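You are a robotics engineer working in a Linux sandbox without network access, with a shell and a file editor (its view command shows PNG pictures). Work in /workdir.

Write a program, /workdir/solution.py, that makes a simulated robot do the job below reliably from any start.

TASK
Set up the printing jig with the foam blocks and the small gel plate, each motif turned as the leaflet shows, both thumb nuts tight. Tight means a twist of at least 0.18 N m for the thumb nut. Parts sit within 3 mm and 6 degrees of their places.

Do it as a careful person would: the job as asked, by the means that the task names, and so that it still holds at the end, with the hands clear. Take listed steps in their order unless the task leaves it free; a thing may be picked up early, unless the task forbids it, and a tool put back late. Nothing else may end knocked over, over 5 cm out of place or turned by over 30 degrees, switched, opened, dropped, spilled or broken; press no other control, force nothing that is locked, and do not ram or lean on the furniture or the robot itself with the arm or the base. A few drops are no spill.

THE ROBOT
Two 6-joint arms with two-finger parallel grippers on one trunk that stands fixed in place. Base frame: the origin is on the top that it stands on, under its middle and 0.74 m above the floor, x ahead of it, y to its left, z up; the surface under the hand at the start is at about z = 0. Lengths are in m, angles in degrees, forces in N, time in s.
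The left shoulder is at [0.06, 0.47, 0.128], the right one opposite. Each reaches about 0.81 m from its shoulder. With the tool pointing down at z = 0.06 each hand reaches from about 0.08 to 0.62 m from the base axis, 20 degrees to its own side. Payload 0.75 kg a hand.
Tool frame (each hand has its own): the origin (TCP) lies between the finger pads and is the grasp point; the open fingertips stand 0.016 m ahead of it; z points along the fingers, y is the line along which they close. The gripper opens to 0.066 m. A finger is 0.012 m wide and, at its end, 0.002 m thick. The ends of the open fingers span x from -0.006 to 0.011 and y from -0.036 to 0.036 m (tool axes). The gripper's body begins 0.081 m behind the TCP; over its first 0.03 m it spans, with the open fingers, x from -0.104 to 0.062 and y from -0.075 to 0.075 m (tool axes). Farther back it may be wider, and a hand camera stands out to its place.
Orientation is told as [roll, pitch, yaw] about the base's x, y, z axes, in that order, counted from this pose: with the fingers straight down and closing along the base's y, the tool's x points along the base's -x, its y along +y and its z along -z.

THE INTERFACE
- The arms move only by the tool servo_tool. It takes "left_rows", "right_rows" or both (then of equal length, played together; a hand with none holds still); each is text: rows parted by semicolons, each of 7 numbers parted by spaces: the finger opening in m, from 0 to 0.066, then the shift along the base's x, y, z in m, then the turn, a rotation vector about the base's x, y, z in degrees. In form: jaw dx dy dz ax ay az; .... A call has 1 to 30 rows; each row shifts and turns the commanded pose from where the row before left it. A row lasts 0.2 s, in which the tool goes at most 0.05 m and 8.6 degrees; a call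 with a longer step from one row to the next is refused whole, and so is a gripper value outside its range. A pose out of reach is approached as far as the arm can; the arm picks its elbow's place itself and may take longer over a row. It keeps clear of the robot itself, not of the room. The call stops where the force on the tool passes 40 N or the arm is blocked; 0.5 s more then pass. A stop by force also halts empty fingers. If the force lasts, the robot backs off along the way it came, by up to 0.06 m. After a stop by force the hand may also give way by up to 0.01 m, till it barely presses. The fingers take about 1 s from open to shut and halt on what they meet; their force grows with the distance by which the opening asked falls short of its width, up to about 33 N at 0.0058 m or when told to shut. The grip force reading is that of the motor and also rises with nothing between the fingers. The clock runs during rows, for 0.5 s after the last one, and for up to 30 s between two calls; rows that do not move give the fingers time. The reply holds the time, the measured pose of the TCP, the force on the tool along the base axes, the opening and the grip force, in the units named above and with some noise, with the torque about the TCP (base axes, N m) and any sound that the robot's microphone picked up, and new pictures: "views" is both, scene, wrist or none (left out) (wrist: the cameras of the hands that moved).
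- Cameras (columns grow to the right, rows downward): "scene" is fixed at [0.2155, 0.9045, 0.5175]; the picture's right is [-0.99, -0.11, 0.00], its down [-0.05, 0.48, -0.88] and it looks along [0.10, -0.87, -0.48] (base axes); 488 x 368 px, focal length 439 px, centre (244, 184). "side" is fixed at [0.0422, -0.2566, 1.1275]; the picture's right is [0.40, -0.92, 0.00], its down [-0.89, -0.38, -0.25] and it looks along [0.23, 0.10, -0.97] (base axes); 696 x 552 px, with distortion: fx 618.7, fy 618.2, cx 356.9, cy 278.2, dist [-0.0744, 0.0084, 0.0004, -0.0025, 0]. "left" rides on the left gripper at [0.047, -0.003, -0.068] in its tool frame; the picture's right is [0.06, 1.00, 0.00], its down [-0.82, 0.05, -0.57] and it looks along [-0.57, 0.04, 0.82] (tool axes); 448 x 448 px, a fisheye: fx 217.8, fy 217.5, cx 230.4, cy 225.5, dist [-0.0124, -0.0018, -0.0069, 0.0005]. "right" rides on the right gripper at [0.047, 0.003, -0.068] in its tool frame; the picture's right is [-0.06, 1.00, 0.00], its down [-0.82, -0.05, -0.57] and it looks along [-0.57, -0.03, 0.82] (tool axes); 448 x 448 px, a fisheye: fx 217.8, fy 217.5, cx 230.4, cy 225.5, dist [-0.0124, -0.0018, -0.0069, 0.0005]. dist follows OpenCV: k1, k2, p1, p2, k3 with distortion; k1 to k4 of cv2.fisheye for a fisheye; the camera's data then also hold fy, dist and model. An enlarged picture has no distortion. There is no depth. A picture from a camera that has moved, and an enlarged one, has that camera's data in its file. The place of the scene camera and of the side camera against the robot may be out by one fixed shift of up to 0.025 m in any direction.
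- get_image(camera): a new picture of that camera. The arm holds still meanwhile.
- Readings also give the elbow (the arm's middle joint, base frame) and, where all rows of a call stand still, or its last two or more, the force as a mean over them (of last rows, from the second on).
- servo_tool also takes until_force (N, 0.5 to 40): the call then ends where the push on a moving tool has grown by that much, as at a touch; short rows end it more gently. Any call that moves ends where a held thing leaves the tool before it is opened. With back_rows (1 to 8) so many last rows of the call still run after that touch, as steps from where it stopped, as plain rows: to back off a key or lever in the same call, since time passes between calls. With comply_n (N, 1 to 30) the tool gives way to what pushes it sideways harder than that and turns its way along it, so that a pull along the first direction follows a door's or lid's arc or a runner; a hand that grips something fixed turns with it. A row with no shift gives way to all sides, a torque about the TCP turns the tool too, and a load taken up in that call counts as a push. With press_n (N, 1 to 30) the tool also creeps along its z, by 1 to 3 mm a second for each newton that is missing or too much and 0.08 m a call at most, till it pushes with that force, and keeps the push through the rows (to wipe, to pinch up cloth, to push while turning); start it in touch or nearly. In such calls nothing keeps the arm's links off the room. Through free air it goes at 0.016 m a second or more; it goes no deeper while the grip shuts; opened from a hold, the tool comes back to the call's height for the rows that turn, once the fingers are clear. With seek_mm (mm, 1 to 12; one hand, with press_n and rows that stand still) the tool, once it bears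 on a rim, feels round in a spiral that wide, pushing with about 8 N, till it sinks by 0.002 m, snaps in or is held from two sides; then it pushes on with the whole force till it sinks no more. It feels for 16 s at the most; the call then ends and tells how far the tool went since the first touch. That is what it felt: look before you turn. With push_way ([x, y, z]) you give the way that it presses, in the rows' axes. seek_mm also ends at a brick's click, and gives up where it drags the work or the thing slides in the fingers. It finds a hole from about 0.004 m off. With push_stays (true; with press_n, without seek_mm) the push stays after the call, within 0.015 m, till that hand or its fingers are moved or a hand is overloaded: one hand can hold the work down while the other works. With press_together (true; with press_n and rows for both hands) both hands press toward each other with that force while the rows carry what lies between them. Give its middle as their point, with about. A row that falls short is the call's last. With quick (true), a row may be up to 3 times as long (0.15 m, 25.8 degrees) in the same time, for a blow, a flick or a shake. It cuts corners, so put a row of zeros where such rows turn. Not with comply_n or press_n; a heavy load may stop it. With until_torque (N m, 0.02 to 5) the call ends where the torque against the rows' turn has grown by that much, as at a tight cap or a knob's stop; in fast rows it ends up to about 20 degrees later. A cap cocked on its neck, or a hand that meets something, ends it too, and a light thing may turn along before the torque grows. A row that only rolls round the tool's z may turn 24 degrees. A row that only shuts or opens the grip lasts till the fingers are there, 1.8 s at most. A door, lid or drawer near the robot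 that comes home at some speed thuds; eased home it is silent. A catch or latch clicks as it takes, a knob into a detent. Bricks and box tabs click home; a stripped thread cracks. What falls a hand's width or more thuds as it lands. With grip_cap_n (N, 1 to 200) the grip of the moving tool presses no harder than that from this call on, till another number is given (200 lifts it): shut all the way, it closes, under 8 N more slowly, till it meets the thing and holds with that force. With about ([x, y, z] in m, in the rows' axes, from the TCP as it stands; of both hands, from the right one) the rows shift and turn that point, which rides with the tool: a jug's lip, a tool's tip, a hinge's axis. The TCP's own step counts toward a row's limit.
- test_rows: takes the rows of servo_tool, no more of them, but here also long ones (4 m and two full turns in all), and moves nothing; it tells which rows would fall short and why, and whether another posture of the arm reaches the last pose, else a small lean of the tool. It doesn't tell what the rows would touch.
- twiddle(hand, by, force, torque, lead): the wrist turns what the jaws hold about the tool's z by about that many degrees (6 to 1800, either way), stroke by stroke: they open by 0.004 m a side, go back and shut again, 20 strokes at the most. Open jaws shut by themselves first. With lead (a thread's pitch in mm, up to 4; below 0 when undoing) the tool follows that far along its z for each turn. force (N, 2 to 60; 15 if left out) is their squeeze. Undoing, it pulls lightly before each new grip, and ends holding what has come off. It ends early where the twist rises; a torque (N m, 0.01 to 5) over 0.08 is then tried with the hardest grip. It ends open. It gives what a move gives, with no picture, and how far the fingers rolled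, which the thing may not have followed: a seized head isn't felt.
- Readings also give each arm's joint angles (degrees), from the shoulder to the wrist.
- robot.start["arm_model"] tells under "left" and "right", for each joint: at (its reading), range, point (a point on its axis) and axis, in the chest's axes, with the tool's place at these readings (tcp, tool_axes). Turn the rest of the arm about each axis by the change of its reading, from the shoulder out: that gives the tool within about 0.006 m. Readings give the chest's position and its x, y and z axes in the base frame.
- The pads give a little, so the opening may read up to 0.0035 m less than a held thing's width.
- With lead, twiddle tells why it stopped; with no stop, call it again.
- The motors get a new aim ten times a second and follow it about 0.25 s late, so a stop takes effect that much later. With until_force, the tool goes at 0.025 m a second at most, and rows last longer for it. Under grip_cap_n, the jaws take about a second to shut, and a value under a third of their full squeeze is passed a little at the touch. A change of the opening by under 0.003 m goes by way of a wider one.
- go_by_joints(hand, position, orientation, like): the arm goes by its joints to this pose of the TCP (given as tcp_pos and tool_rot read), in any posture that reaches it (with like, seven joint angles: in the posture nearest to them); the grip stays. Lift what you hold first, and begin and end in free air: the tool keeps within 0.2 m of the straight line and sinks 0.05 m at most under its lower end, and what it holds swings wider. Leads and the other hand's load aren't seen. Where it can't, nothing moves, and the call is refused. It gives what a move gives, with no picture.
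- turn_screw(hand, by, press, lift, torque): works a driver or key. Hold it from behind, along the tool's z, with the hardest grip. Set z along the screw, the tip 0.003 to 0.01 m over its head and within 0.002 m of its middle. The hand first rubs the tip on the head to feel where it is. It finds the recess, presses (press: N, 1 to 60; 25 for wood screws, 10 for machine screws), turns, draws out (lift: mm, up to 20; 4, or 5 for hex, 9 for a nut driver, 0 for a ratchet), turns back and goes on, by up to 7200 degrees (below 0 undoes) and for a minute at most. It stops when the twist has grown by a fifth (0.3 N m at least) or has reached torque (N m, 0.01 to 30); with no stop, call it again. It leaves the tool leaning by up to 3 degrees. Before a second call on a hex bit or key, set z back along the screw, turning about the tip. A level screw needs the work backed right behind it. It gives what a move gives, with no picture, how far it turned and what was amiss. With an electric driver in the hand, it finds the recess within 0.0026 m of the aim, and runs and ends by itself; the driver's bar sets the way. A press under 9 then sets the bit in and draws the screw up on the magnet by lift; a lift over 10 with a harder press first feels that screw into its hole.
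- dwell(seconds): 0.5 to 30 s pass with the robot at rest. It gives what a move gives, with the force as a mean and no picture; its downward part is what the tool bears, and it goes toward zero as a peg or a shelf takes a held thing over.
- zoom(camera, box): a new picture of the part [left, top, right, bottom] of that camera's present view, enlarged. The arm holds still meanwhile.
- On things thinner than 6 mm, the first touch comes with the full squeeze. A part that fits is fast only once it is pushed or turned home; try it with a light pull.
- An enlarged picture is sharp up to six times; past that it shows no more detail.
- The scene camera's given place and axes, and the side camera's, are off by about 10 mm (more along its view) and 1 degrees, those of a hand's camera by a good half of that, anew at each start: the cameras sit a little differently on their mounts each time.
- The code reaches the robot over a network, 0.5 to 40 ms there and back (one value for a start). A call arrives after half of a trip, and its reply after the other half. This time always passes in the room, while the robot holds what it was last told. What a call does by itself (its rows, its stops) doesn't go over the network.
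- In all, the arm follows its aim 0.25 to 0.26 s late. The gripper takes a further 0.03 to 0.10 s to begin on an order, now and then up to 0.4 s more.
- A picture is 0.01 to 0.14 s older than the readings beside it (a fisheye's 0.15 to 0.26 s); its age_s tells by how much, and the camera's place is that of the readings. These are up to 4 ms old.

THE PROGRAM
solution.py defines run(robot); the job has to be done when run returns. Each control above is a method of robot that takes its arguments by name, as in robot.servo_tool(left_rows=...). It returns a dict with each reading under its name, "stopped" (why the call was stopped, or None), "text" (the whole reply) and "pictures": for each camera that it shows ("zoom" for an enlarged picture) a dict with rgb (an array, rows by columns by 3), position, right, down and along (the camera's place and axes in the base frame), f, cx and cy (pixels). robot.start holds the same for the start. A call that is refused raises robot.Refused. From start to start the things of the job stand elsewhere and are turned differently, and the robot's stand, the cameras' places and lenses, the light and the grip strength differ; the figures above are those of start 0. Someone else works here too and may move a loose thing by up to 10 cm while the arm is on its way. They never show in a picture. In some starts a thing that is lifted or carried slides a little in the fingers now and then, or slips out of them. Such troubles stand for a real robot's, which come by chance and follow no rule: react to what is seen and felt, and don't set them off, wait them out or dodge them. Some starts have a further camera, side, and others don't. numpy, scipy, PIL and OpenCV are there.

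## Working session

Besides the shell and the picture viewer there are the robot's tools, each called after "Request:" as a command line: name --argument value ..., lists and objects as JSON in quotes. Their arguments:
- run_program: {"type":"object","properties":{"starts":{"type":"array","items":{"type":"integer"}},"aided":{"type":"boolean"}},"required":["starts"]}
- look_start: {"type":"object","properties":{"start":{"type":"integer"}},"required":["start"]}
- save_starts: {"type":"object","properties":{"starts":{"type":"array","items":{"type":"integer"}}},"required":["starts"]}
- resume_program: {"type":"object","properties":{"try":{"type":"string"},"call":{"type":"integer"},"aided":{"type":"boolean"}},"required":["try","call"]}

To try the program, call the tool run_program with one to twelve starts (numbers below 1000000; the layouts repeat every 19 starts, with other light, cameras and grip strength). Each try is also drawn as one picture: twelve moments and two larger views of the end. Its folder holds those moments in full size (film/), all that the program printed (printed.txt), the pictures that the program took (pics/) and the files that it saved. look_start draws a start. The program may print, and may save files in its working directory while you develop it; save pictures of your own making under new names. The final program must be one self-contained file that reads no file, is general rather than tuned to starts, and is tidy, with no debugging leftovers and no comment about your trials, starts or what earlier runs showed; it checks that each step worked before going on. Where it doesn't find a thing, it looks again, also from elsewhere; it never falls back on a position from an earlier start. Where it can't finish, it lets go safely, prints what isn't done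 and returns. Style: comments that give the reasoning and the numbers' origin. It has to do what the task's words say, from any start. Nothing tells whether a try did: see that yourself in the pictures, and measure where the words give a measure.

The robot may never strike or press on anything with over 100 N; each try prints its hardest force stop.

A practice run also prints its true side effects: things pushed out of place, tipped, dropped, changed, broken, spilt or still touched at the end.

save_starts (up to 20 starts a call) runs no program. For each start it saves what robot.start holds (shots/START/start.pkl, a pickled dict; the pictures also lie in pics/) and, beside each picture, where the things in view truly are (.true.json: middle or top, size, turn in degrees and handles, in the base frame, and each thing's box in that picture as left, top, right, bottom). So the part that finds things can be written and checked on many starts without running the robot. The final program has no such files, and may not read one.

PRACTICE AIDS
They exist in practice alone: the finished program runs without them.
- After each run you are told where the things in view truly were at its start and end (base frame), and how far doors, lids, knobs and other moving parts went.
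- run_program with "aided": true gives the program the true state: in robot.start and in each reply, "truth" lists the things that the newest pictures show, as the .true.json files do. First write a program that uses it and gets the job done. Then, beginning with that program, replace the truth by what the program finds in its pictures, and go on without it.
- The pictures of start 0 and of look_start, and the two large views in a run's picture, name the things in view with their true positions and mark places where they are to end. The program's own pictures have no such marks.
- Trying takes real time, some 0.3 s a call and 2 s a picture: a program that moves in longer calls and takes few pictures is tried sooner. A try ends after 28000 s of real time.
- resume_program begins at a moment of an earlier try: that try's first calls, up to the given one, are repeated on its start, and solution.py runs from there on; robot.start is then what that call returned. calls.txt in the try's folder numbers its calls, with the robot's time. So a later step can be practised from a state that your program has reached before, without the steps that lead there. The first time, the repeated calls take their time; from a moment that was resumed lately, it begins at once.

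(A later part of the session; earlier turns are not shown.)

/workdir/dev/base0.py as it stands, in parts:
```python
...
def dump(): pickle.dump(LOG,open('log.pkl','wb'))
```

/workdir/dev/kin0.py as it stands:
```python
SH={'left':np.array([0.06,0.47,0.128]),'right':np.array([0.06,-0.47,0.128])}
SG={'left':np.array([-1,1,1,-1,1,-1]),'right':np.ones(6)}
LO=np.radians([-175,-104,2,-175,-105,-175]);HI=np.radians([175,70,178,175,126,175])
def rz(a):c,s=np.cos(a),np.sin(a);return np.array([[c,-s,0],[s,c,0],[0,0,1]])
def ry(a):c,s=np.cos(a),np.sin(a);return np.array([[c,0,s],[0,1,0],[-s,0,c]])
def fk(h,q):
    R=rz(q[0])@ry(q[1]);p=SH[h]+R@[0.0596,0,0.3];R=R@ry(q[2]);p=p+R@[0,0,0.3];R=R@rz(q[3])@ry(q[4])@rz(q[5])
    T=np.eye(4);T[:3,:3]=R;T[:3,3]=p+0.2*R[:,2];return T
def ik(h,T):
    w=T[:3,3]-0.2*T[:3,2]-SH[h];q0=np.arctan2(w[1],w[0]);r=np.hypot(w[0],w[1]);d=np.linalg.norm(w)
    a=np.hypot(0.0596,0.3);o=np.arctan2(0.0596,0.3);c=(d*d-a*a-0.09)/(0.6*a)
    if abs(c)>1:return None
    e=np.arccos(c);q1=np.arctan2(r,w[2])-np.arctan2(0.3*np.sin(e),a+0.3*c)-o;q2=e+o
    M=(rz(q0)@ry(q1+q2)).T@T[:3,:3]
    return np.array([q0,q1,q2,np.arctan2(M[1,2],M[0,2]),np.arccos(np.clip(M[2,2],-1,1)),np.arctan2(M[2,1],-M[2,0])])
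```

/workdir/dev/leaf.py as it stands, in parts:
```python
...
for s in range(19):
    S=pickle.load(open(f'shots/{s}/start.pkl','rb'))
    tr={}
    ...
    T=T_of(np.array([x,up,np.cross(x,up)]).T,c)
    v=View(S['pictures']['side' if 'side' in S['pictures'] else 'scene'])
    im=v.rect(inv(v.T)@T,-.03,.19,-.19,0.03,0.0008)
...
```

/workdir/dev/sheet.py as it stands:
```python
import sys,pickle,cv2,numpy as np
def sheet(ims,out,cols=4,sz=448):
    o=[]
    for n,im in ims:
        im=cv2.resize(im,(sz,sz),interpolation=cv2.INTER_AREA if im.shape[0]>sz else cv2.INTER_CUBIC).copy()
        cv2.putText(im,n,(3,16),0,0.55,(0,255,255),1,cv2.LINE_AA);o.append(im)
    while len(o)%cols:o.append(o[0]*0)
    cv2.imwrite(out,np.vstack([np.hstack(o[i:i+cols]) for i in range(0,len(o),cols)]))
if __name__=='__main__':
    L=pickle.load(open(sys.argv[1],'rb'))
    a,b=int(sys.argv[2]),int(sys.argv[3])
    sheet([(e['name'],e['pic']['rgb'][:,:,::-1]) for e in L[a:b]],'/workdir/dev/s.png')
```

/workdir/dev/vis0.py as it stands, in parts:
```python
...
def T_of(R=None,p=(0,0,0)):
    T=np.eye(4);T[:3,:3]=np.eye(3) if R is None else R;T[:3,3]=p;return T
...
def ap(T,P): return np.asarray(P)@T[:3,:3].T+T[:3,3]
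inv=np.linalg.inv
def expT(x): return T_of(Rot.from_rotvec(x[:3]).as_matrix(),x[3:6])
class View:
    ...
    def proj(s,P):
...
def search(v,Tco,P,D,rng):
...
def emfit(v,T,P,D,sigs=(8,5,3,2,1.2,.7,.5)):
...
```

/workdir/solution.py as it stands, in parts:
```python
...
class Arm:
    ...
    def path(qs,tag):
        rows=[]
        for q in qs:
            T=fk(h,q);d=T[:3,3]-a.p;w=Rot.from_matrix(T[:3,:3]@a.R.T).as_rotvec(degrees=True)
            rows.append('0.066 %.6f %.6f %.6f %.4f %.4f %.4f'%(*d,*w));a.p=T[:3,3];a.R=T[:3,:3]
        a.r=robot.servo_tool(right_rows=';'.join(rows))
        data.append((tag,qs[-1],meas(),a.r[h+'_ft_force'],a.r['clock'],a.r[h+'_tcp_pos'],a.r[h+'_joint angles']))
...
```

View /workdir/dev/s.png

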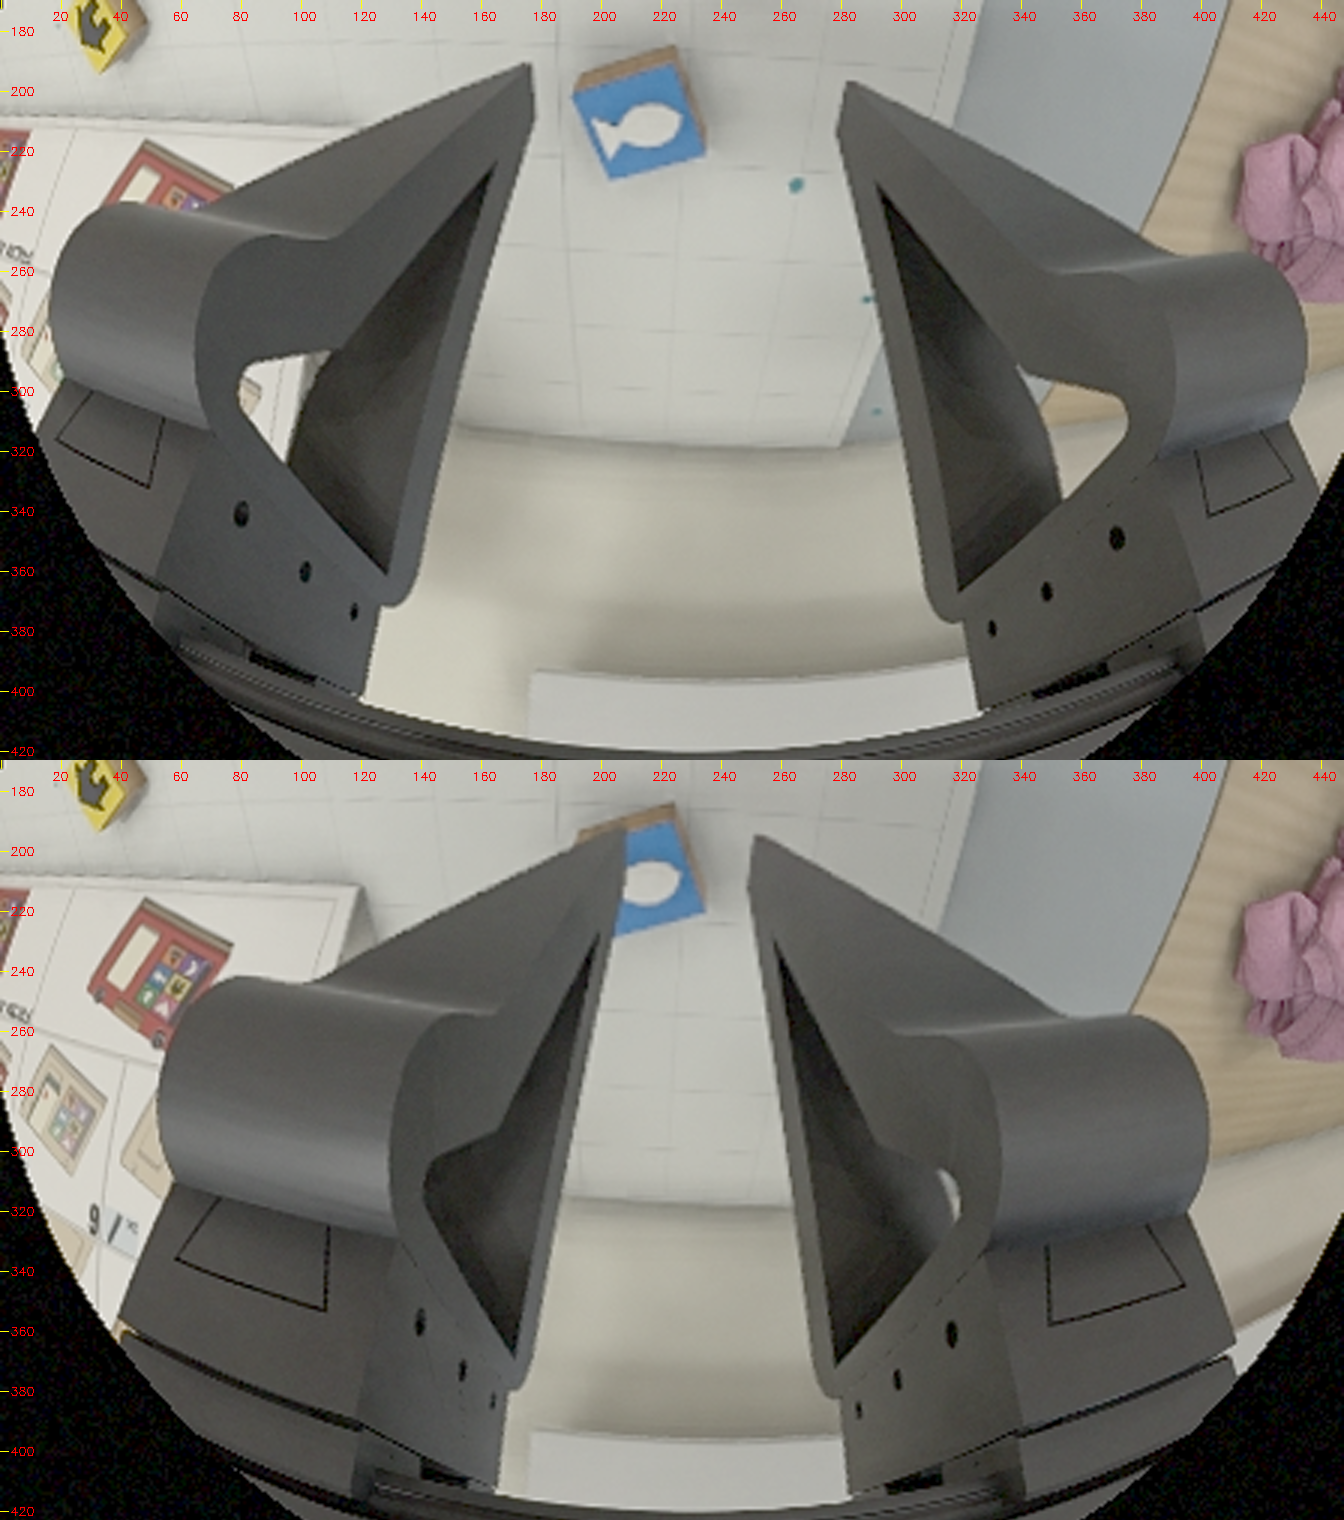

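```bash
cd /workdir; cat > dev/fing2.py <<'E'
import sys; sys.path.insert(0,'/workdir/dev')
from vis0 import *
np.set_printoptions(suppress=True,precision=2,linewidth=190)
L={e['name']:e for e in pickle.load(open('runs/006_start0/log.pkl','rb'))}
MO={'left':T_of(Rot.from_rotvec([-28.09,-26.42,83.55],degrees=True).as_matrix(),np.array([47.04,-2.83,-68.5])/1e3),'right':T_of(Rot.from_rotvec([-26.88,-28.5,90.13],degrees=True).as_matrix(),np.array([47.07,2.8,-68.45])/1e3)}
names='A A2 B C D E F G H'.split()
obs={(50.1,-1):[(523,64),(530,63),(535,115),(418,575),(200,210),(125,202),(50,300),(362,697),(340,237)],
(50.1,1):[(855,82),(847,81),(837,132),(927,595),(1170,250),(1235,252),(1307,350),(980,710),(1050,272)],
(20.1,-1):[(618,830),(626,829),(626,880),(528,1360),(320,980),(245,976),(158,1100),(497,1488),(495,1014)],
(20.1,1):[(762,836),(755,835),(748,887),(815,1375),(1060,1015),(1135,1015),(1210,1140),(850,1495),(895,1034)]}
v=View(L['jaw0.05']['pic'])
def fing(P,w,s): return (P+[0,w/2,0])*[1,s,1]
def f(x):
    T=inv(MO['left']@expT(x[:6]/1e3));P=x[6:].reshape(-1,3);r=[]
    for (w,s),o in obs.items():
        o=np.array(o,float);o[:,1]-=760*(w<30);o=(o-1)/3+[0,170]
        r.append((v.proj(ap(T,fing(P,w,s)/1e3))-o).ravel())
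    return np.r_[np.concatenate(r),x[:3]/20,x[3:6]/10,P[[1,2,3,8],1]*3]
r=least_squares(f,np.r_[np.zeros(6),np.tile([0,5,-10.],9)],loss='soft_l1')
print(r.x[:6],np.abs(r.fun).max())
for n,p in zip(names,r.x[6:].reshape(-1,3)):print(n,p)
P=r.x[6:].reshape(-1,3);X=MO['left']@expT(r.x[:6]/1e3)
# edge refine: lines A-D, A2-B, B-C
def model(g,w):
    A,D,A2,B,C=g.reshape(5,3);Ps=[];Ds=[]
    for a,b,n,lo,hi in((A,D,14,.04,.85),(A2,B,5,.2,.8),(B,C,14,.04,.9)):
        for s in(-1,1):
            aa,bb=fing(a,w,s),fing(b,w,s);t=np.linspace(lo,hi,n)[:,None];Ps.append(aa+(bb-aa)*t);Ds.append(np.tile((bb-aa)/np.linalg.norm(bb-aa),(n,1)))
    return np.vstack(Ps)/1e3,np.vstack(Ds)
g0=P[[0,4,1,2,3]].ravel()
for off in (0,-0.5):
 for z in ('','z'):
  g=g0.copy();Xc=X.copy()
  Vs=[(View(L['jaw'+z+k]['pic'],off),w) for k,w in(('0.066',65.8),('0.05',50.1),('0.035',35.1),('0.02',20.1))]
  for rep in range(3):
    O=[search(v,inv(Xc),*model(g,w),2.5) for v,w in Vs]
    def f(x):
        T=inv(Xc@expT(x[:6]/1e3))
        return np.r_[np.concatenate([((v.proj(ap(T,model(x[6:],w)[0]))-o[0])*o[1]).sum(1)[o[2]] for (v,w),o in zip(Vs,O)]),x[:3]/3,x[3:6]/3,(x[6:]-g0)/5]
    r=least_squares(f,np.r_[np.zeros(6),g],loss='cauchy',f_scale=.3);g=r.x[6:];Xc=Xc@expT(r.x[:6]/1e3)
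  print(off,z,np.median(np.abs(r.fun)),Xc[:3,3]*1e3,Rot.from_matrix(Xc[:3,:3]@MO['left'][:3,:3].T).as_rotvec(degrees=True),g)
  if off==-0.5 and z=='': pickle.dump((g,P,Xc),open('dev/fing.pkl','wb'))
E
python3 dev/fing2.py; python3 dev/cal3.py | grep ' 0 mad' | cut -c1-220; cat dev/cal1.py
```

```text
[-0.12  2.17  0.29  0.05  0.    0.  ] 15.084327566711966
A [ 1.71  1.15 21.82]
A2 [ 1.66  0.   22.21]
B [-7.93 -0.03 22.39]
C [-26.2    4.29 -47.79]
D [ 12.6   22.87 -30.22]
E [ 17.62  25.81 -36.1 ]
F [ 17.5   26.34 -49.25]
G [-25.51   7.72 -64.1 ]
H [ 13.35   5.03 -33.23]
0  0.09417256575940675 [ 47.41  -2.75 -68.63] [-0.19  0.   -0.03] [  1.99   1.75  22.11  12.2   24.66 -29.95   1.63  -0.27  21.63  -7.68  -0.18  22.26 -33.68   7.01 -47.61]
0 z 0.11010766207989561 [ 47.61  -2.99 -68.77] [-0.15  0.   -0.09] [  2.15   1.55  22.07  11.82  25.7  -30.05   1.66  -0.2   22.07  -7.68  -0.26  22.07 -33.57   6.96 -47.61]
-0.5  0.0946233425831455 [ 47.57  -2.85 -68.52] [-0.12  0.    0.01] [  1.98   1.7   22.09  12.17  24.89 -29.97   1.63  -0.28  21.57  -7.72  -0.17  22.28 -33.64   7.02 -47.61]
-0.5 z 0.11545060085590497 [ 47.7   -3.04 -68.73] [-0.11 -0.   -0.08] [  2.13   1.53  22.07  11.84  25.74 -30.03   1.66  -0.19  22.06  -7.69  -0.26  22.03 -33.54   6.96 -47.62]
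5 left 0 mad [0.08 0.11 0.06 0.91 0.64 0.59] cam [-0.4  -0.13  0.04 -3.16 -4.25  1.82] dq [ 0.43 -0.05  0.78 -0.29  1.06  0.61] c  
5 right 0 mad [0.2  0.12 0.13 0.72 0.52 0.64] cam [-0.13  0.5   0.25  0.61 -6.74 -9.09] dq [ 0.19 -0.01  0.25 -0.23  2.05 -0.56] c  
6 left 0 mad [0.1  0.2  0.07 0.89 0.57 0.61] cam [-0.17  0.04  0.09  2.83 -8.39 -2.95] dq [ 0.49  0.06 -0.17 -1.47 -0.04  0.75] c  
6 right 0 mad [0.16 0.1  0.1  0.84 0.53 0.42] cam [-0.27  0.15 -0.12 -0.35  4.85  5.11] dq [ 0.38  0.44  0.06 -1.36  0.42 -1.87] c  
16 left 0 mad [0.14 0.15 0.08 0.83 0.49 0.55] cam [ 0.02  0.94  0.86  0.31 -3.55 -0.35] dq [-0.68  0.33  0.48  2.35 -2.21  1.47] c  
16 right 0 mad [0.13 0.14 0.08 0.64 0.41 0.52] cam [-0.02  0.12  0.09  0.49 -0.85 -1.75] dq [ 1.2   0.44 -0.09 -3.08 -1.6   0.08] c  
import sys; sys.path.insert(0,'/workdir/dev')
from vis0 import *
exec(open('dev/kin0.py').read())
def model(g):
    a=[rect(-.11,.11,-.091,.091,0),rect(g[0],g[1],g[2],g[3],0),rect(g[4],g[5],g[6],g[7],0)]
    return np.vstack([x[0] for x in a]),np.vstack([x[1] for x in a])
g=np.array([-94.7,1.8,-71.5,49.3,30.2,86.8,-71.5,49.3])/1000
Tj=T_of(Rz(-90),[0.364,-0.048,0.024])
out={}
for s in (5,6,16):
    L=pickle.load(open(f'runs/005_start{s}/log.pkl','rb'));o=[]
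    for e in L:
        v=View(e['pic']);T,sc=multi(v,inv(v.T)@Tj,*model(g),n=16)
        o.append(dict(h=e['cam'],Tread=v.T,Ttrue=Tj@inv(T),sc=sc,read=e['read']))
    out[s]=o;print(s,np.round([a['sc'] for a in o]))
pickle.dump(out,open('dev/cal1.pkl','wb'))
```

```bash
cd /workdir; cat > dev/fing3.py <<'E'
import sys; sys.path.insert(0,'/workdir/dev')
from vis0 import *
np.set_printoptions(suppress=True,precision=2,linewidth=190)
exec(open('dev/kin0.py').read())
MO={'left':T_of(Rot.from_rotvec([-28.09,-26.42,83.55],degrees=True).as_matrix(),np.array([47.04,-2.83,-68.5])/1e3),'right':T_of(Rot.from_rotvec([-26.88,-28.5,90.13],degrees=True).as_matrix(),np.array([47.07,2.8,-68.45])/1e3)}
g,P,Xc=pickle.load(open('dev/fing.pkl','rb'))
def fing(P,w,s): return (P+[0,w/2,0])*[1,s,1]
def model(g,w):
    A,D,A2,B,C=g.reshape(5,3);Ps=[];Ds=[]
    for a,b,n,lo,hi in((A,D,20,.04,.85),(A2,B,6,.2,.8),(B,C,20,.04,.9)):
        for s in(-1,1):
            aa,bb=fing(a,w,s),fing(b,w,s);t=np.linspace(lo,hi,n)[:,None];Ps.append(aa+(bb-aa)*t);Ds.append(np.tile((bb-aa)/np.linalg.norm(bb-aa),(n,1)))
    return np.vstack(Ps)/1e3,np.vstack(Ds)
def fitf(pic,h,w):
    v=View(pic,-0.5);v.im=cv2.GaussianBlur(np.sqrt(np.minimum(v.rgb.max(2,keepdims=True),90).repeat(3,2).astype(np.float32)/255),(0,0),.6)
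    rs=np.random.RandomState(0);b=[]
    for i in range(12):
        b.append(emfit(v,inv(MO[h])@expT(np.r_[0,0,0,rs.randn(3)*.004*(i>0)+[0,0,-.005]]),*model(g,w),(8,5,3,2,1.2,.7,.5,.5)))
    T,sc=max(b,key=lambda x:x[1]);return inv(T),sc
if __name__=='__main__':
  E={'left':[],'right':[]};XS={}
  for s in range(19):
    S=pickle.load(open(f'shots/{s}/start.pkl','rb'));o=''
    for h in E:
        X,sc=fitf(S['pictures'][h],h,65.8);XS[s,h]=X
        e=np.r_[(X[:3,3]-MO[h][:3,3])*1e3,Rot.from_matrix(X[:3,:3]@MO[h][:3,:3].T).as_rotvec(degrees=True)];E[h].append(e);o+=f'{e} {sc:.0f}  '
    print(s,o)
  for h in E: print(h,np.mean(E[h],0),np.std(E[h],0))
  pickle.dump(XS,open('dev/fing3.pkl','wb'))
E
time python3 dev/fing3.py
```

```text
0 [ 0.29 -0.24  0.89 -0.22  0.02 -0.06] 80  [ 5.34  3.89 -0.58  0.17  0.29 -0.07] 79  
1 [-9.81  0.93 14.23  0.25  0.29  0.46] 79  [-8.82 -7.79 10.97  0.05 -0.25  0.34] 79  
2 [-2.61 -8.37  6.87 -0.61  0.42 -0.18] 77  [-4.54  4.11 -1.7  -0.16  0.39 -0.33] 78  
3 [-5.3  -2.05  9.85 -0.11 -0.08  0.3 ] 76  [-6.38  2.6   6.59 -0.34  0.45 -0.04] 79  
4 [-14.45  -0.59   9.76  -0.15  -0.34   0.79] 77  [-6.4  -3.68  6.44 -0.37  0.36  0.29] 78  
5 [-4.97 -3.38 11.22 -0.05 -0.15  0.2 ] 78  [ 2.43  1.74  5.9  -0.27  0.47  0.32] 77  
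6 [ 1.55  1.68 10.03 -0.35  0.23 -0.17] 79  [-13.24  -0.12   9.4    0.15   0.     0.18] 78  
7 [-2.95  0.52  3.94 -0.28  0.67  0.36] 79  [-10.42   0.7   11.54   0.25   0.34   0.5 ] 78  
8 [-14.8    0.83  13.53  -0.24   0.25  -1.1 ] 78  [-8.88  4.15 17.97  0.03  0.22  0.12] 79  
9 [-10.1   -1.95  14.07  -0.35   0.32  -0.03] 76  [-12.65  -0.99   9.6    0.75   0.18   0.08] 80  
10 [-7.97 -3.37  2.25 -0.72  0.62  0.52] 79  [-2.2   4.58  3.55 -0.11 -0.37  0.23] 79  
11 [-6.35  6.22 10.65 -0.15  0.01 -0.08] 76  [-6.32  7.25  7.35 -0.3   0.33 -0.04] 79  
12 [-11.03  -3.16  17.18  -0.78   0.19  -0.79] 67  [ 1.58  0.85 -2.33  0.11  0.3  -0.09] 79  
13 [-1.5   8.46  1.61  0.38 -0.19  0.62] 77  [-4.47 -1.06 -1.13 -0.01 -0.2  -0.07] 77  
14 [-8.41 -3.78  8.15 -0.83  1.02 -0.4 ] 79  [-8.86  6.28 11.49  0.52 -0.11 -0.  ] 79  
15 [-14.6    1.9   13.18  -0.51   0.22   0.09] 78  [-7.62 -3.79  2.4  -0.05 -0.66 -0.41] 79  
16 [-3.98 -0.15  9.62 -1.3   0.56 -0.11] 77  [-5.16  1.24  8.15  0.14  0.36  0.1 ] 76  
17 [-12.4    4.1    7.33   0.17   0.2    0.28] 79  [ 2.8  -3.76 -2.13  0.68  0.37 -0.11] 79  
18 [-8.65 -0.66  6.43  0.18  0.59  0.14] 78  [-8.66  0.3   9.34  0.27 -0.02 -0.26] 79  
left [-7.27 -0.16  8.99 -0.3   0.26  0.04] [4.87 3.71 4.44 0.41 0.33 0.45]
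right [-5.39  0.87  5.94  0.08  0.13  0.04] [5.12 3.74 5.52 0.31 0.31 0.23]
real	0m7.315s
user	0m7.303s
sys	0m0.128s
```

```bash
mkdir -p /workdir/src; cd /workdir; cat > src/10_geom.py <<'E'
import numpy as np
import cv2
from scipy.optimize import least_squares
from scipy.spatial.transform import Rotation

MM = 1e-3
DEG = np.pi / 180
UP = np.array([0.0, 0.0, 1.0])


# ---------------------------------------------------------------- rigid motions

def pose(R=None, p=(0, 0, 0)):
    T = np.eye(4)
    if R is not None:
        T[:3, :3] = R
    T[:3, 3] = p
    return T


def shift(x=0.0, y=0.0, z=0.0):
    return pose(None, (x, y, z))


def rx(a):
    c, s = np.cos(a), np.sin(a)
    return np.array([[1, 0, 0], [0, c, -s], [0, s, c]])


def ry(a):
    c, s = np.cos(a), np.sin(a)
    return np.array([[c, 0, s], [0, 1, 0], [-s, 0, c]])


def rz(a):
    c, s = np.cos(a), np.sin(a)
    return np.array([[c, -s, 0], [s, c, 0], [0, 0, 1]])


def inv(T):
    R = T[:3, :3].T
    return pose(R, -R @ T[:3, 3])


def apply(T, P):
    return np.asarray(P) @ T[:3, :3].T + T[:3, 3]


def rotvec(R):
    return Rotation.from_matrix(R).as_rotvec()


def twist(x):
    """The motion with rotation vector x[:3] and shift x[3:]."""
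    return pose(cv2.Rodrigues(np.asarray(x[:3], float))[0], x[3:6])


def untwist(T):
    return np.r_[rotvec(T[:3, :3]), T[:3, 3]]


def blend(A, B, s):
    """The pose at share s of the straight way from A to B."""
    return A @ twist(s * untwist(inv(A) @ B))


def yaw_of(T):
    return np.arctan2(T[1, 0], T[0, 0])


def tilt_of(T):
    return np.arccos(np.clip(T[2, 2], -1, 1))


def flat(x, y, z, yaw):
    return pose(rz(yaw), (x, y, z))


def wrap(a, period=2 * np.pi):
    return (a + period / 2) % period - period / 2


def unit(v):
    return v / (np.linalg.norm(v, axis=-1, keepdims=True) + 1e-12)

E
cat > dev/core.py <<'E'
exec(open('/workdir/src/10_geom.py').read())
import pickle
np.set_printoptions(suppress=True,precision=2,linewidth=190)
class View:
    def __init__(s,p,off=-0.5):
        s.rgb=p['rgb'];s.f=np.array([p['f'],p.get('fy',p['f'])]);s.c=np.array([p['cx'],p['cy']])+off
        s.k=p.get('dist') if p.get('model')=='fisheye' else None
        U,_,V=np.linalg.svd(np.array([p['right'],p['down'],p['along']]).T);s.T=pose(U@V,p['position'])
        s.im=cv2.GaussianBlur(np.sqrt(s.rgb.astype(np.float32)/255),(0,0),0.6)
    def proj(s,P):
        xy,z=P[...,:2],P[...,2:]
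        if s.k is None: return s.f*xy/np.maximum(z,1e-3)+s.c
        r=np.linalg.norm(xy,axis=-1,keepdims=True)+1e-12;t=np.arctan2(r,z);k=s.k;t2=t*t
        return s.f*xy*t*(1+t2*(k[0]+t2*(k[1]+t2*(k[2]+t2*k[3]))))/r+s.c
    def samp(s,uv,im=None):
        return cv2.remap(s.im if im is None else im,uv[...,0].astype(np.float32),uv[...,1].astype(np.float32),cv2.INTER_CUBIC)
    def rect(s,Tco,x0,x1,y0,y1,res,z=0):
        X,Y=np.meshgrid(np.arange(x0,x1,res),np.arange(y1,y0,-res))
        return s.samp(s.proj(apply(Tco,np.stack([X,Y,X*0+z],-1))),s.rgb)
def box2(x0,x1,y0,y1): return np.array([[x0,y0],[x1,y0],[x1,y1],[x0,y1]],float)
def circ(x,y,r,n=16):
    a=np.arange(n)*2*np.pi/n;return np.c_[x+r*np.cos(a),y+r*np.sin(a)]
def prism_edges(poly,z0,z1,eye,hole=False,crease=True,foot=True,sides=False,n=12,face=None):
    a=poly;b=np.roll(poly,-1,0);d=unit(b-a);nrm=np.c_[d[:,1],-d[:,0]]*(-1 if hole else 1)
    if face is None: face=((eye[:2]-a)*nrm).sum(1)>0
    P=[];D=[];t=((np.arange(n)+.5)/n)[:,None]
    for i in range(len(a)):
        p=a[i]+(b[i]-a[i])*t
        for z,use in((z1,crease or not face[i]),(z0,foot and face[i])):
            if use: P.append(np.c_[p,np.full(n,z)]);D.append(np.tile([*d[i],0],(n,1)))
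        if sides and face[i]!=face[i-1]:
            m=6;P.append(np.c_[np.tile(a[i],(m,1)),z0+(z1-z0)*(np.arange(m)+.5)/m]);D.append(np.tile(UP,(m,1)))
    return np.vstack(P),np.vstack(D),face
def cands(v,T,P,D,rng,thr=0.015,im=None):
    uv=v.proj(apply(T,P));t=unit(v.proj(apply(T,P+D*1e-4))-uv)
    n=np.stack([-t[:,1],t[:,0]],1);o=np.arange(-rng-1,rng+1.01,0.5)
    pr=sum(v.samp(uv[:,None]+o[None,:,None]*n[:,None]+k*t[:,None],im) for k in(-1.,0,1.))/3
    g=np.linalg.norm(pr[:,2:]-pr[:,:-2],axis=2);oo=o[2:-2]
    g0,g1,g2=g[:,:-2],g[:,1:-1],g[:,2:]
    pk=(g1>g0)&(g1>=g2)&(g1>thr)
    d=oo+0.5*np.clip(0.5*(g0-g2)/(g0-2*g1+g2-1e-9),-1,1)
    H,W=v.rgb.shape[:2]
    ok=(uv[:,0]>4)&(uv[:,0]<W-5)&(uv[:,1]>4)&(uv[:,1]<H-5)
    if v.k is not None: ok&=np.linalg.norm(uv-v.c,axis=1)<225
    return uv,n,d,pk*np.minimum(g1/0.06,1)*ok[:,None]
def emfit(v,T,P,D,sigs=(8,5,3,2,1.2,.7,.5),im=None):
    for s in sigs:
        uv0,n,d,w=cands(v,T,P,D,3*s+1,im=im)
        for it in range(4):
            uv=v.proj(apply(T,P));cur=((uv-uv0)*n).sum(1)
            J=np.stack([((v.proj(apply(T@twist(e*1e-5),P))-uv)*n).sum(1)/1e-5 for e in np.eye(6)],1)
            r=d-cur[:,None];k=w*np.exp(-.5*(r/s)**2);K=k.sum(1);W=K/(K+0.15);rr=(k*r).sum(1)/(K+1e-9)
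            A=J.T@(J*W[:,None])+np.diag([1/.03**2]*3+[1/.01**2]*3)*s*s
            T=T@twist(np.linalg.solve(A,J.T@(W*rr)))
    return T,W.sum()
def multi(v,T,P,D,n=25,sd=0.008,sigs=(5,3,2,1.2,.7)):
    rs=np.random.RandomState(0)
    return max((emfit(v,T@twist(np.r_[rs.randn(3)*0.02,rs.randn(2)*sd,rs.randn()*0.003]*(i>0)),P,D,sigs) for i in range(n)),key=lambda b:b[1])
def draw(v,T,P,sc=2,col=(0,255,0),im=None):
    if im is None: im=cv2.resize(v.rgb[:,:,::-1],None,fx=sc,fy=sc,interpolation=cv2.INTER_CUBIC)
    for u in v.proj(apply(T,P)):
        if np.all(np.abs(u)<3000): cv2.circle(im,tuple(np.round(((u+0.5)*sc-0.5)*8).astype(int)),6,col,-1,cv2.LINE_AA,3)
    return im
def bundle(V,Ts,model,g,sigs=(3,2,1.5,1,.7,.5,.5),psd=5.,ims=None):
    """model(g,eye)->P,D in m; g in mm"""
    g=np.array(g,float);g0=g.copy();Ts=list(Ts);n=len(g)
    for s in sigs:
        A=np.zeros((n+6*len(V),)*2);b=np.zeros(len(A));tot=0;rms=0
        for i,v in enumerate(V):
            T=Ts[i];eye=inv(T)[:3,3];P,D=model(g,g,eye)
            uv,nn,d,w=cands(v,T,P,D,3*s+1,im=None if ims is None else ims[i]);J=np.zeros((len(P),len(A)))
            for k in range(n): J[:,k]=((v.proj(apply(T,model(g+np.eye(n)[k]*.01,g,eye)[0]))-uv)*nn).sum(1)/.01
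            for k in range(6): J[:,n+6*i+k]=((v.proj(apply(T@twist(np.eye(6)[k]*1e-5),P))-uv)*nn).sum(1)/1e-2
            k=w*np.exp(-.5*(d/s)**2);K=k.sum(1);W=K/(K+.15);rr=(k*d).sum(1)/(K+1e-9)
            A+=J.T@(J*W[:,None]);b+=J.T@(W*rr);tot+=W.sum();rms+=(W*rr*rr).sum()
        A+=np.diag(np.r_[np.ones(n)/np.array(psd)**2,np.tile([1/30**2]*3+[.01]*3,len(V))])*.1
        x=np.linalg.solve(A,b);g+=x[:n];Ts=[T@twist(x[n+6*i:n+6*i+6]*1e-3) for i,T in enumerate(Ts)]
    return g,Ts,np.sqrt(np.diag(np.linalg.inv(A))[:n]*rms/tot),np.sqrt(rms/tot)
def build(spec,g,gref,eye):
    P=[];D=[]
    for (poly,z0,z1,kw),(pr,*_) in zip(spec(g),spec(gref)):
        face=prism_edges(pr*MM,z0*MM,z1*MM,eye,**kw)[2]
        p,d,_=prism_edges(poly*MM,z0*MM,z1*MM,eye,face=face,**kw);P.append(p);D.append(d)
    return np.vstack(P),np.vstack(D)
E
cat > dev/m_jig.py <<'E'
exec(open('/workdir/dev/core.py').read())
from sheet import sheet
def spec(g):
    return [(box2(-110,110,-g[0],g[0]),-g[1],0,dict(n=30)),
            (box2(g[2],g[3],g[6],g[7]),-g[8],0,dict(hole=True,n=25)),(box2(g[4],g[5],g[6],g[7]),-g[8],0,dict(hole=True,n=25))]+\
           [(circ(s*g[9],g[10],g[11],24),0,g[12],dict(n=1,sides=True,crease=False)) for s in(-1,1)]
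g=[91,14,-94.7,1.8,30.2,86.8,-71.5,49.3,9,80,72,3,19.5]
model=lambda g,gr,eye:build(spec,g,gr,eye)
V=[];Ts=[];N=[]
for f,Tj in(('runs/003_start5/log.pkl',flat(.364,-.048,.024,-90*DEG)),('runs/006_start0/log.pkl',flat(.3,-.103,.024,-177*DEG))):
    for e in pickle.load(open(f,'rb')):
        n=e['name']
        if not n.startswith(('jig','stud')): continue
        v=View(e['pic'])
        if v.k is not None:
            T0=inv(v.T)@Tj;P,D=build(lambda g:spec(g)[:3],g,g,inv(T0)[:3,3]);T,sc=multi(v,T0,P,D,30)
        else: T=Ts[-1]
        V.append(v);Ts.append(T);N.append(n)
g1,Ts,sd,rms=bundle(V,Ts,model,g,sigs=(4,4,3,3,2,2,1.5,1,.7,.7,.5,.5))
print(g1,sd,rms)
sheet([(n,draw(v,T,model(g1,g1,inv(T)[:3,3])[0])) for n,v,T in zip(N,V,Ts) if n in('stud0','stud1','jig1','jig2')],'dev/s.png',2,700)
E
cd /workdir; PYTHONPATH=dev python3 dev/m_jig.py
```

```text
Traceback (most recent call last):
  File "/workdir/dev/m_jig.py", line 1, in <module>
    exec(open('/workdir/dev/core.py').read())
    ~~~~^^^^^^^^^^^^^^^^^^^^^^^^^^^^^^^^^^^^^
  File "<string>", line 1, in <module>
  File "<string>", line 2, in <module>
ModuleNotFoundError: No module named 'cv2'
```

```bash
cd /workdir; echo $PYTHONPATH; python3 dev/m_jig.py
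```

```text
[ 90.9   15.89 -94.84   1.73  30.13  86.87 -71.35  49.41   9.08  80.    72.45   2.22  15.8 ] [0.02 0.03 0.03 0.02 0.02 0.01 0.02 0.02 0.02 0.02 0.02 0.01 0.03] 0.3377144533657705
```

View /workdir/dev/s.png

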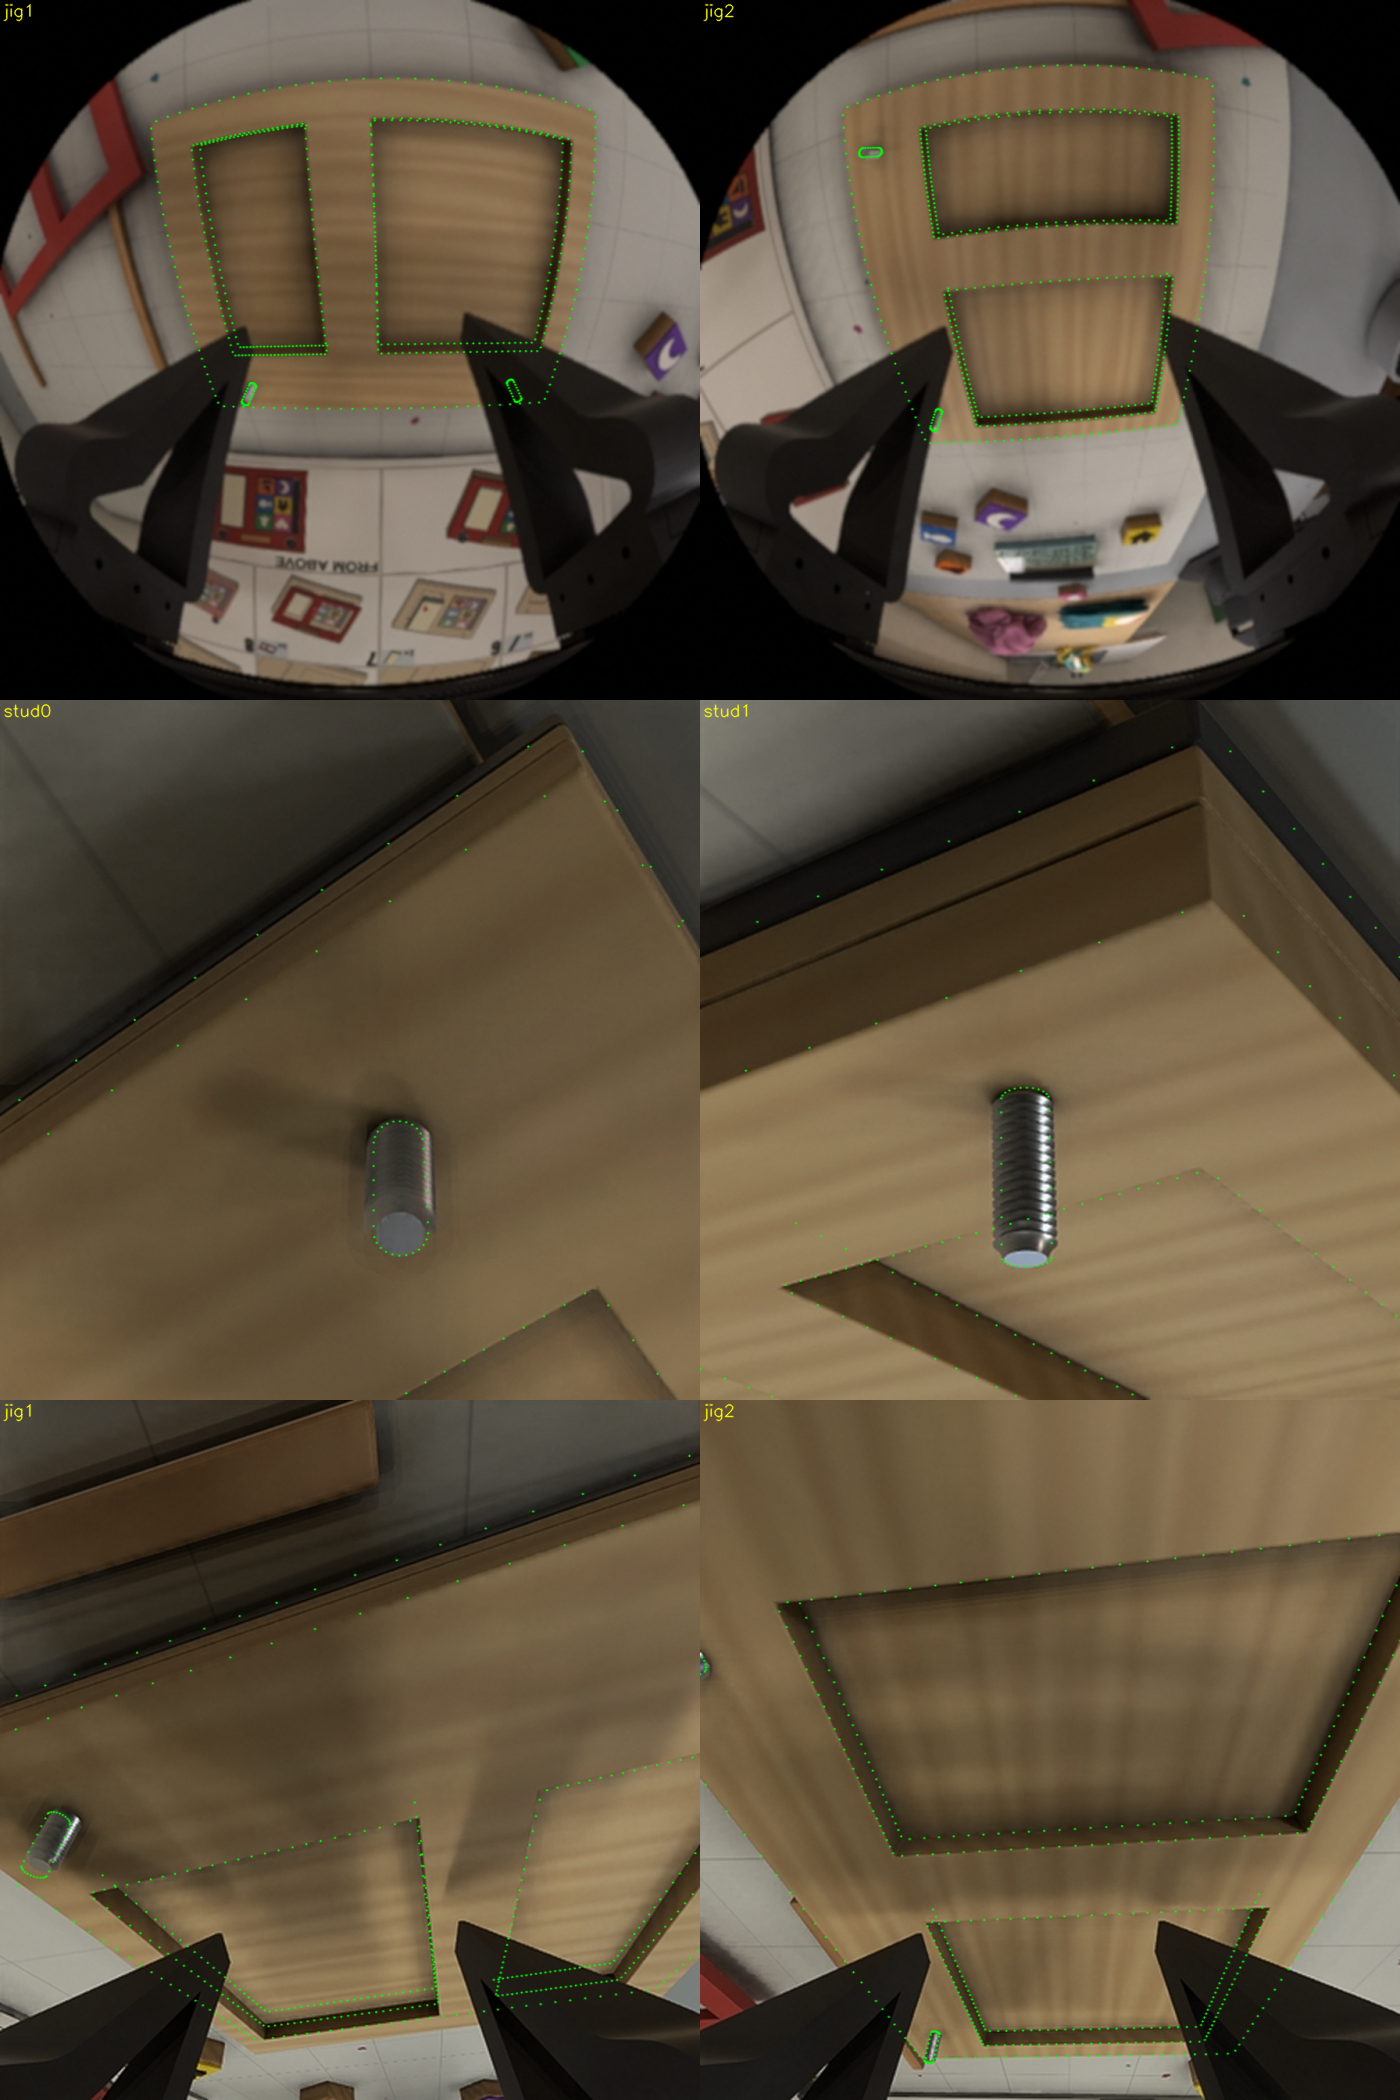

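```bash
cd /workdir; cat >> dev/m_jig.py <<'E'
pickle.dump((N,V,Ts),open('dev/m_jig.pkl','wb'))
E
python3 dev/m_jig.py; cat > dev/m_jig2.py <<'E'
exec(open('/workdir/dev/core.py').read())
N,V,Ts=pickle.load(open('dev/m_jig.pkl','rb'))
def grid(im,x0,y1,res,step=2):
    im=(255*(im[:,:,::-1]/255.)**.7).astype(np.uint8).copy()
    for z in range(int(y1),int(y1-im.shape[0]*res),-step):
        y=int((y1-z)/res);cv2.line(im,(0,y),(14,y),(0,255,255));cv2.putText(im,str(z),(16,y+4),0,.38,(0,255,255))
    for x in range(int(x0),int(x0+im.shape[1]*res),step*2):
        X=int((x-x0)/res);cv2.line(im,(X,0),(X,10),(0,255,255));cv2.putText(im,str(x),(X-8,22),0,.35,(0,255,255))
    return im
i=N.index('stud1');v,T=V[i],Ts[i];print(inv(T)[:3,3]*1e3)
ims=[]
for y,x0 in((91,70),(72.5,60)):
    Tp=T@pose(rx(90*DEG),(0,y*MM,0));z1=4 if y>90 else 24
    ims.append(grid(v.rect(Tp,x0*MM,(x0+40)*MM,(z1-32)*MM,z1*MM,.08*MM),x0,z1,.08)[:400,:500])
i=len(N)-1;v,T=V[i],Ts[i];print(N[i],inv(T)[:3,3]*1e3)
Tp=T@pose(rz(90*DEG)@rx(90*DEG),(30.15*MM,0,0))
ims.append(grid(v.rect(Tp,10*MM,50*MM,-22*MM,10*MM,.08*MM),10,10,.08)[:400,:500])
cv2.imwrite('dev/s.png',np.hstack(ims))
E
python3 dev/m_jig2.py
```

```text
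[ 90.9   15.89 -94.84   1.73  30.13  86.87 -71.35  49.41   9.08  80.    72.45   2.22  15.8 ] [0.02 0.03 0.03 0.02 0.02 0.01 0.02 0.02 0.02 0.02 0.02 0.01 0.03] 0.3377144533657705
[152.1  183.72  70.74]
jig2 [95.23 -6.38 98.36]
```

View /workdir/dev/s.png

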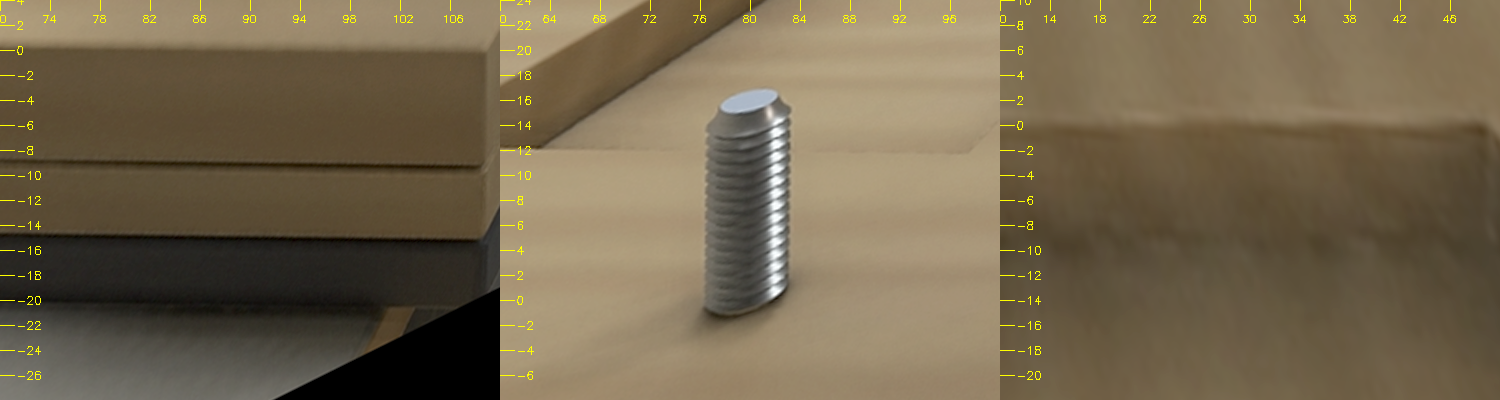

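```bash
cd /workdir; cat > dev/cal5.py <<'E'
exec(open('/workdir/dev/core.py').read())
exec(open('dev/kin0.py').read())
def spec(g): return [(box2(-110,110,-91,91),-15,0,dict(n=30)),(box2(-94.8,1.75,-71.35,49.4),-9,0,dict(hole=True,n=25)),(box2(30.15,86.85,-71.35,49.4),-9,0,dict(hole=True,n=25))]
old=pickle.load(open('dev/cal1.pkl','rb'));Tj=flat(.364,-.048,.024,-90*DEG);out={}
for s in (5,6,16):
    L=pickle.load(open(f'runs/005_start{s}/log.pkl','rb'));o=[]
    for e,a in zip(L,old[s]):
        v=View(e['pic']);T=inv(a['Ttrue'])@Tj
        T,sc=emfit(v,T,*build(spec,0,0,inv(T)[:3,3]),(2,1.5,1,.7,.5,.5))
        h=e['cam'];r=e['read']
        q=ik(h,pose(Rotation.from_euler('xyz',r[h+'_tool_rot'],degrees=True).as_matrix()@np.diag([-1,1,-1]),r[h+'_tcp_pos']))
        qj=np.radians(np.array(r[h+'_joint angles'])[[0,1,3,4,5,6]])*SG[h]
        o.append(dict(h=h,T=T,sc=a['sc'],q=q,qj=qj,read=r))
    out[s]=o
pickle.dump(out,open('dev/cal5.pkl','wb'))
E
python3 dev/cal5.py; cat > dev/cal6.py <<'E'
exec(open('/workdir/dev/core.py').read())
exec(open('dev/kin0.py').read())
out=pickle.load(open('dev/cal5.pkl','rb'));XS=pickle.load(open('dev/fing3.pkl','rb'))
def pot(h,q):
    R=rz(q[0])@ry(q[1]);e=R@[0.0596,0,0.3];R=R@ry(q[2]);w=e+R@[0,0,0.3];T=fk(h,q)
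    g=w+T[:3,:3]@[-0.01,0,0.08]
    return 9.81*(0.8*e[2]/2+0.75*(e[2]+w[2])/2+0.9*g[2])
def tau(h,q): return np.array([-(pot(h,q+e*1e-5)-pot(h,q))/1e-5 for e in np.eye(6)])
for s,o in out.items():
  A=[e for e in o if e['sc']>240 and np.abs(wrap(e['q']-e['qj'])).max()<.01]
  for e in A: e['tau']=tau(e['h'],e['q'])
  for mode in (0,1):
    def res(x):
        J=flat(.364+x[0]*MM,-.048+x[1]*MM,.028+x[2]*MM,(-90+x[3])*DEG);r=[]
        for e in A:
            y=x[4:22] if e['h']=='left' else x[22:40]
            X=twist(np.r_[y[6:9]*DEG,y[9:12]*MM])@shift(5.5*MM,0,-6.1*MM)@XS[s,e['h']]
            F=fk(e['h'],e['q']+(y[:6]+mode*y[12:18]*e['tau'])*DEG)
            E=F@X@e['T']@inv(J)
            # error as rotation and as shift of the jig's centre
            r.append(np.r_[rotvec(E[:3,:3])/DEG*3,(apply(E,J[:3,3])-J[:3,3])/MM])
        return np.array(r)
    pr=np.r_[5,5,5,1,np.tile([3]*6+[1]*3+[5]*3+[1]*6,2)]
    r=least_squares(lambda x:np.r_[res(x).ravel(),.5*x/pr],np.zeros(40),loss='soft_l1',f_scale=.5);x=r.x
    R=res(x);print(s,mode,len(A),'jig',x[:4],'mad',np.median(np.abs(R),0)*1.48/[3,3,3,1,1,1])
    for y in(x[4:22],x[22:40]): print('    dq',y[:6],'X',y[6:12],y[12:] if mode else '')
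E
python3 dev/cal6.py
```

```text
5 0 48 jig [-7.01  1.34 -0.95 -0.12] mad [0.21 0.19 0.08 0.4  0.35 0.58]
    dq [ 0.31 -0.18  0.67 -0.4   1.29  0.52] X [ 0.26 -0.1   0.06  1.22  0.01 -1.89] 
    dq [ 0.05  0.38 -0.41 -0.2   2.39 -0.89] X [-0.17 -0.49 -0.09  1.44  0.3  -2.96] 
5 1 48 jig [-6.88  1.93 -1.1  -0.09] mad [0.21 0.2  0.07 0.4  0.36 0.52]
    dq [ 0.35 -0.39  0.82 -0.4   1.26  0.54] X [ 0.26 -0.11  0.06  1.21 -0.01 -1.68] [-0.    0.01  0.    0.08 -0.08 -0.05]
    dq [ 0.08  0.67 -0.08 -0.21  2.42 -0.89] X [-0.18 -0.48 -0.09  1.43  0.28 -2.91] [-0.   -0.03 -0.13 -0.01  0.12 -0.16]
6 0 50 jig [ 0.6  -1.22 -0.12 -0.09] mad [0.16 0.25 0.09 0.35 0.56 0.58]
    dq [ 0.45  0.03 -0.35 -1.48  0.11  1.04] X [ 0.37 -0.26  0.11  1.48  0.27 -3.01] 
    dq [ 0.1   0.37 -0.32 -1.2   0.87 -2.22] X [-0.02 -0.13 -0.2   0.99  0.37 -1.75] 
6 1 50 jig [ 0.43 -1.24  0.12 -0.11] mad [0.18 0.23 0.08 0.42 0.49 0.61]
    dq [ 0.44  0.04 -1.39 -1.48  0.23  1.05] X [ 0.38 -0.26  0.11  1.47  0.24 -3.02] [ 0.   -0.    0.26  0.09 -0.44  0.05]
    dq [ 0.13  0.48  0.46 -1.23  0.81 -2.16] X [-0.05 -0.12 -0.2   1.05  0.32 -2.54] [ 0.   -0.01 -0.18 -0.02 -0.27 -0.06]
16 0 52 jig [ 4.55  0.8  -2.38  0.01] mad [0.2  0.26 0.07 0.38 0.44 0.69]
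    dq [-0.68  0.42  0.2   2.18 -2.07  1.63] X [ 0.22 -0.29  0.16  1.31  0.02 -2.33] 
    dq [ 1.13  0.63 -0.43 -2.92 -1.43 -0.12] X [-0.11 -0.22 -0.01  1.25  0.39 -2.11] 
16 1 52 jig [ 5.38  1.35 -2.03  0.04] mad [0.21 0.26 0.05 0.38 0.43 0.54]
    dq [-0.58  0.59  0.54  2.18 -2.11  1.68] X [ 0.22 -0.28  0.17  1.42  0.05 -3.19] [ 0.   -0.01 -0.09 -0.26 -0.02 -0.24]
    dq [ 1.06  1.26  0.01 -2.9  -1.42 -0.2 ] X [-0.12 -0.19 -0.02  1.37  0.37 -2.92] [-0.   -0.06 -0.18 -0.3  -0.02  0.07]
```

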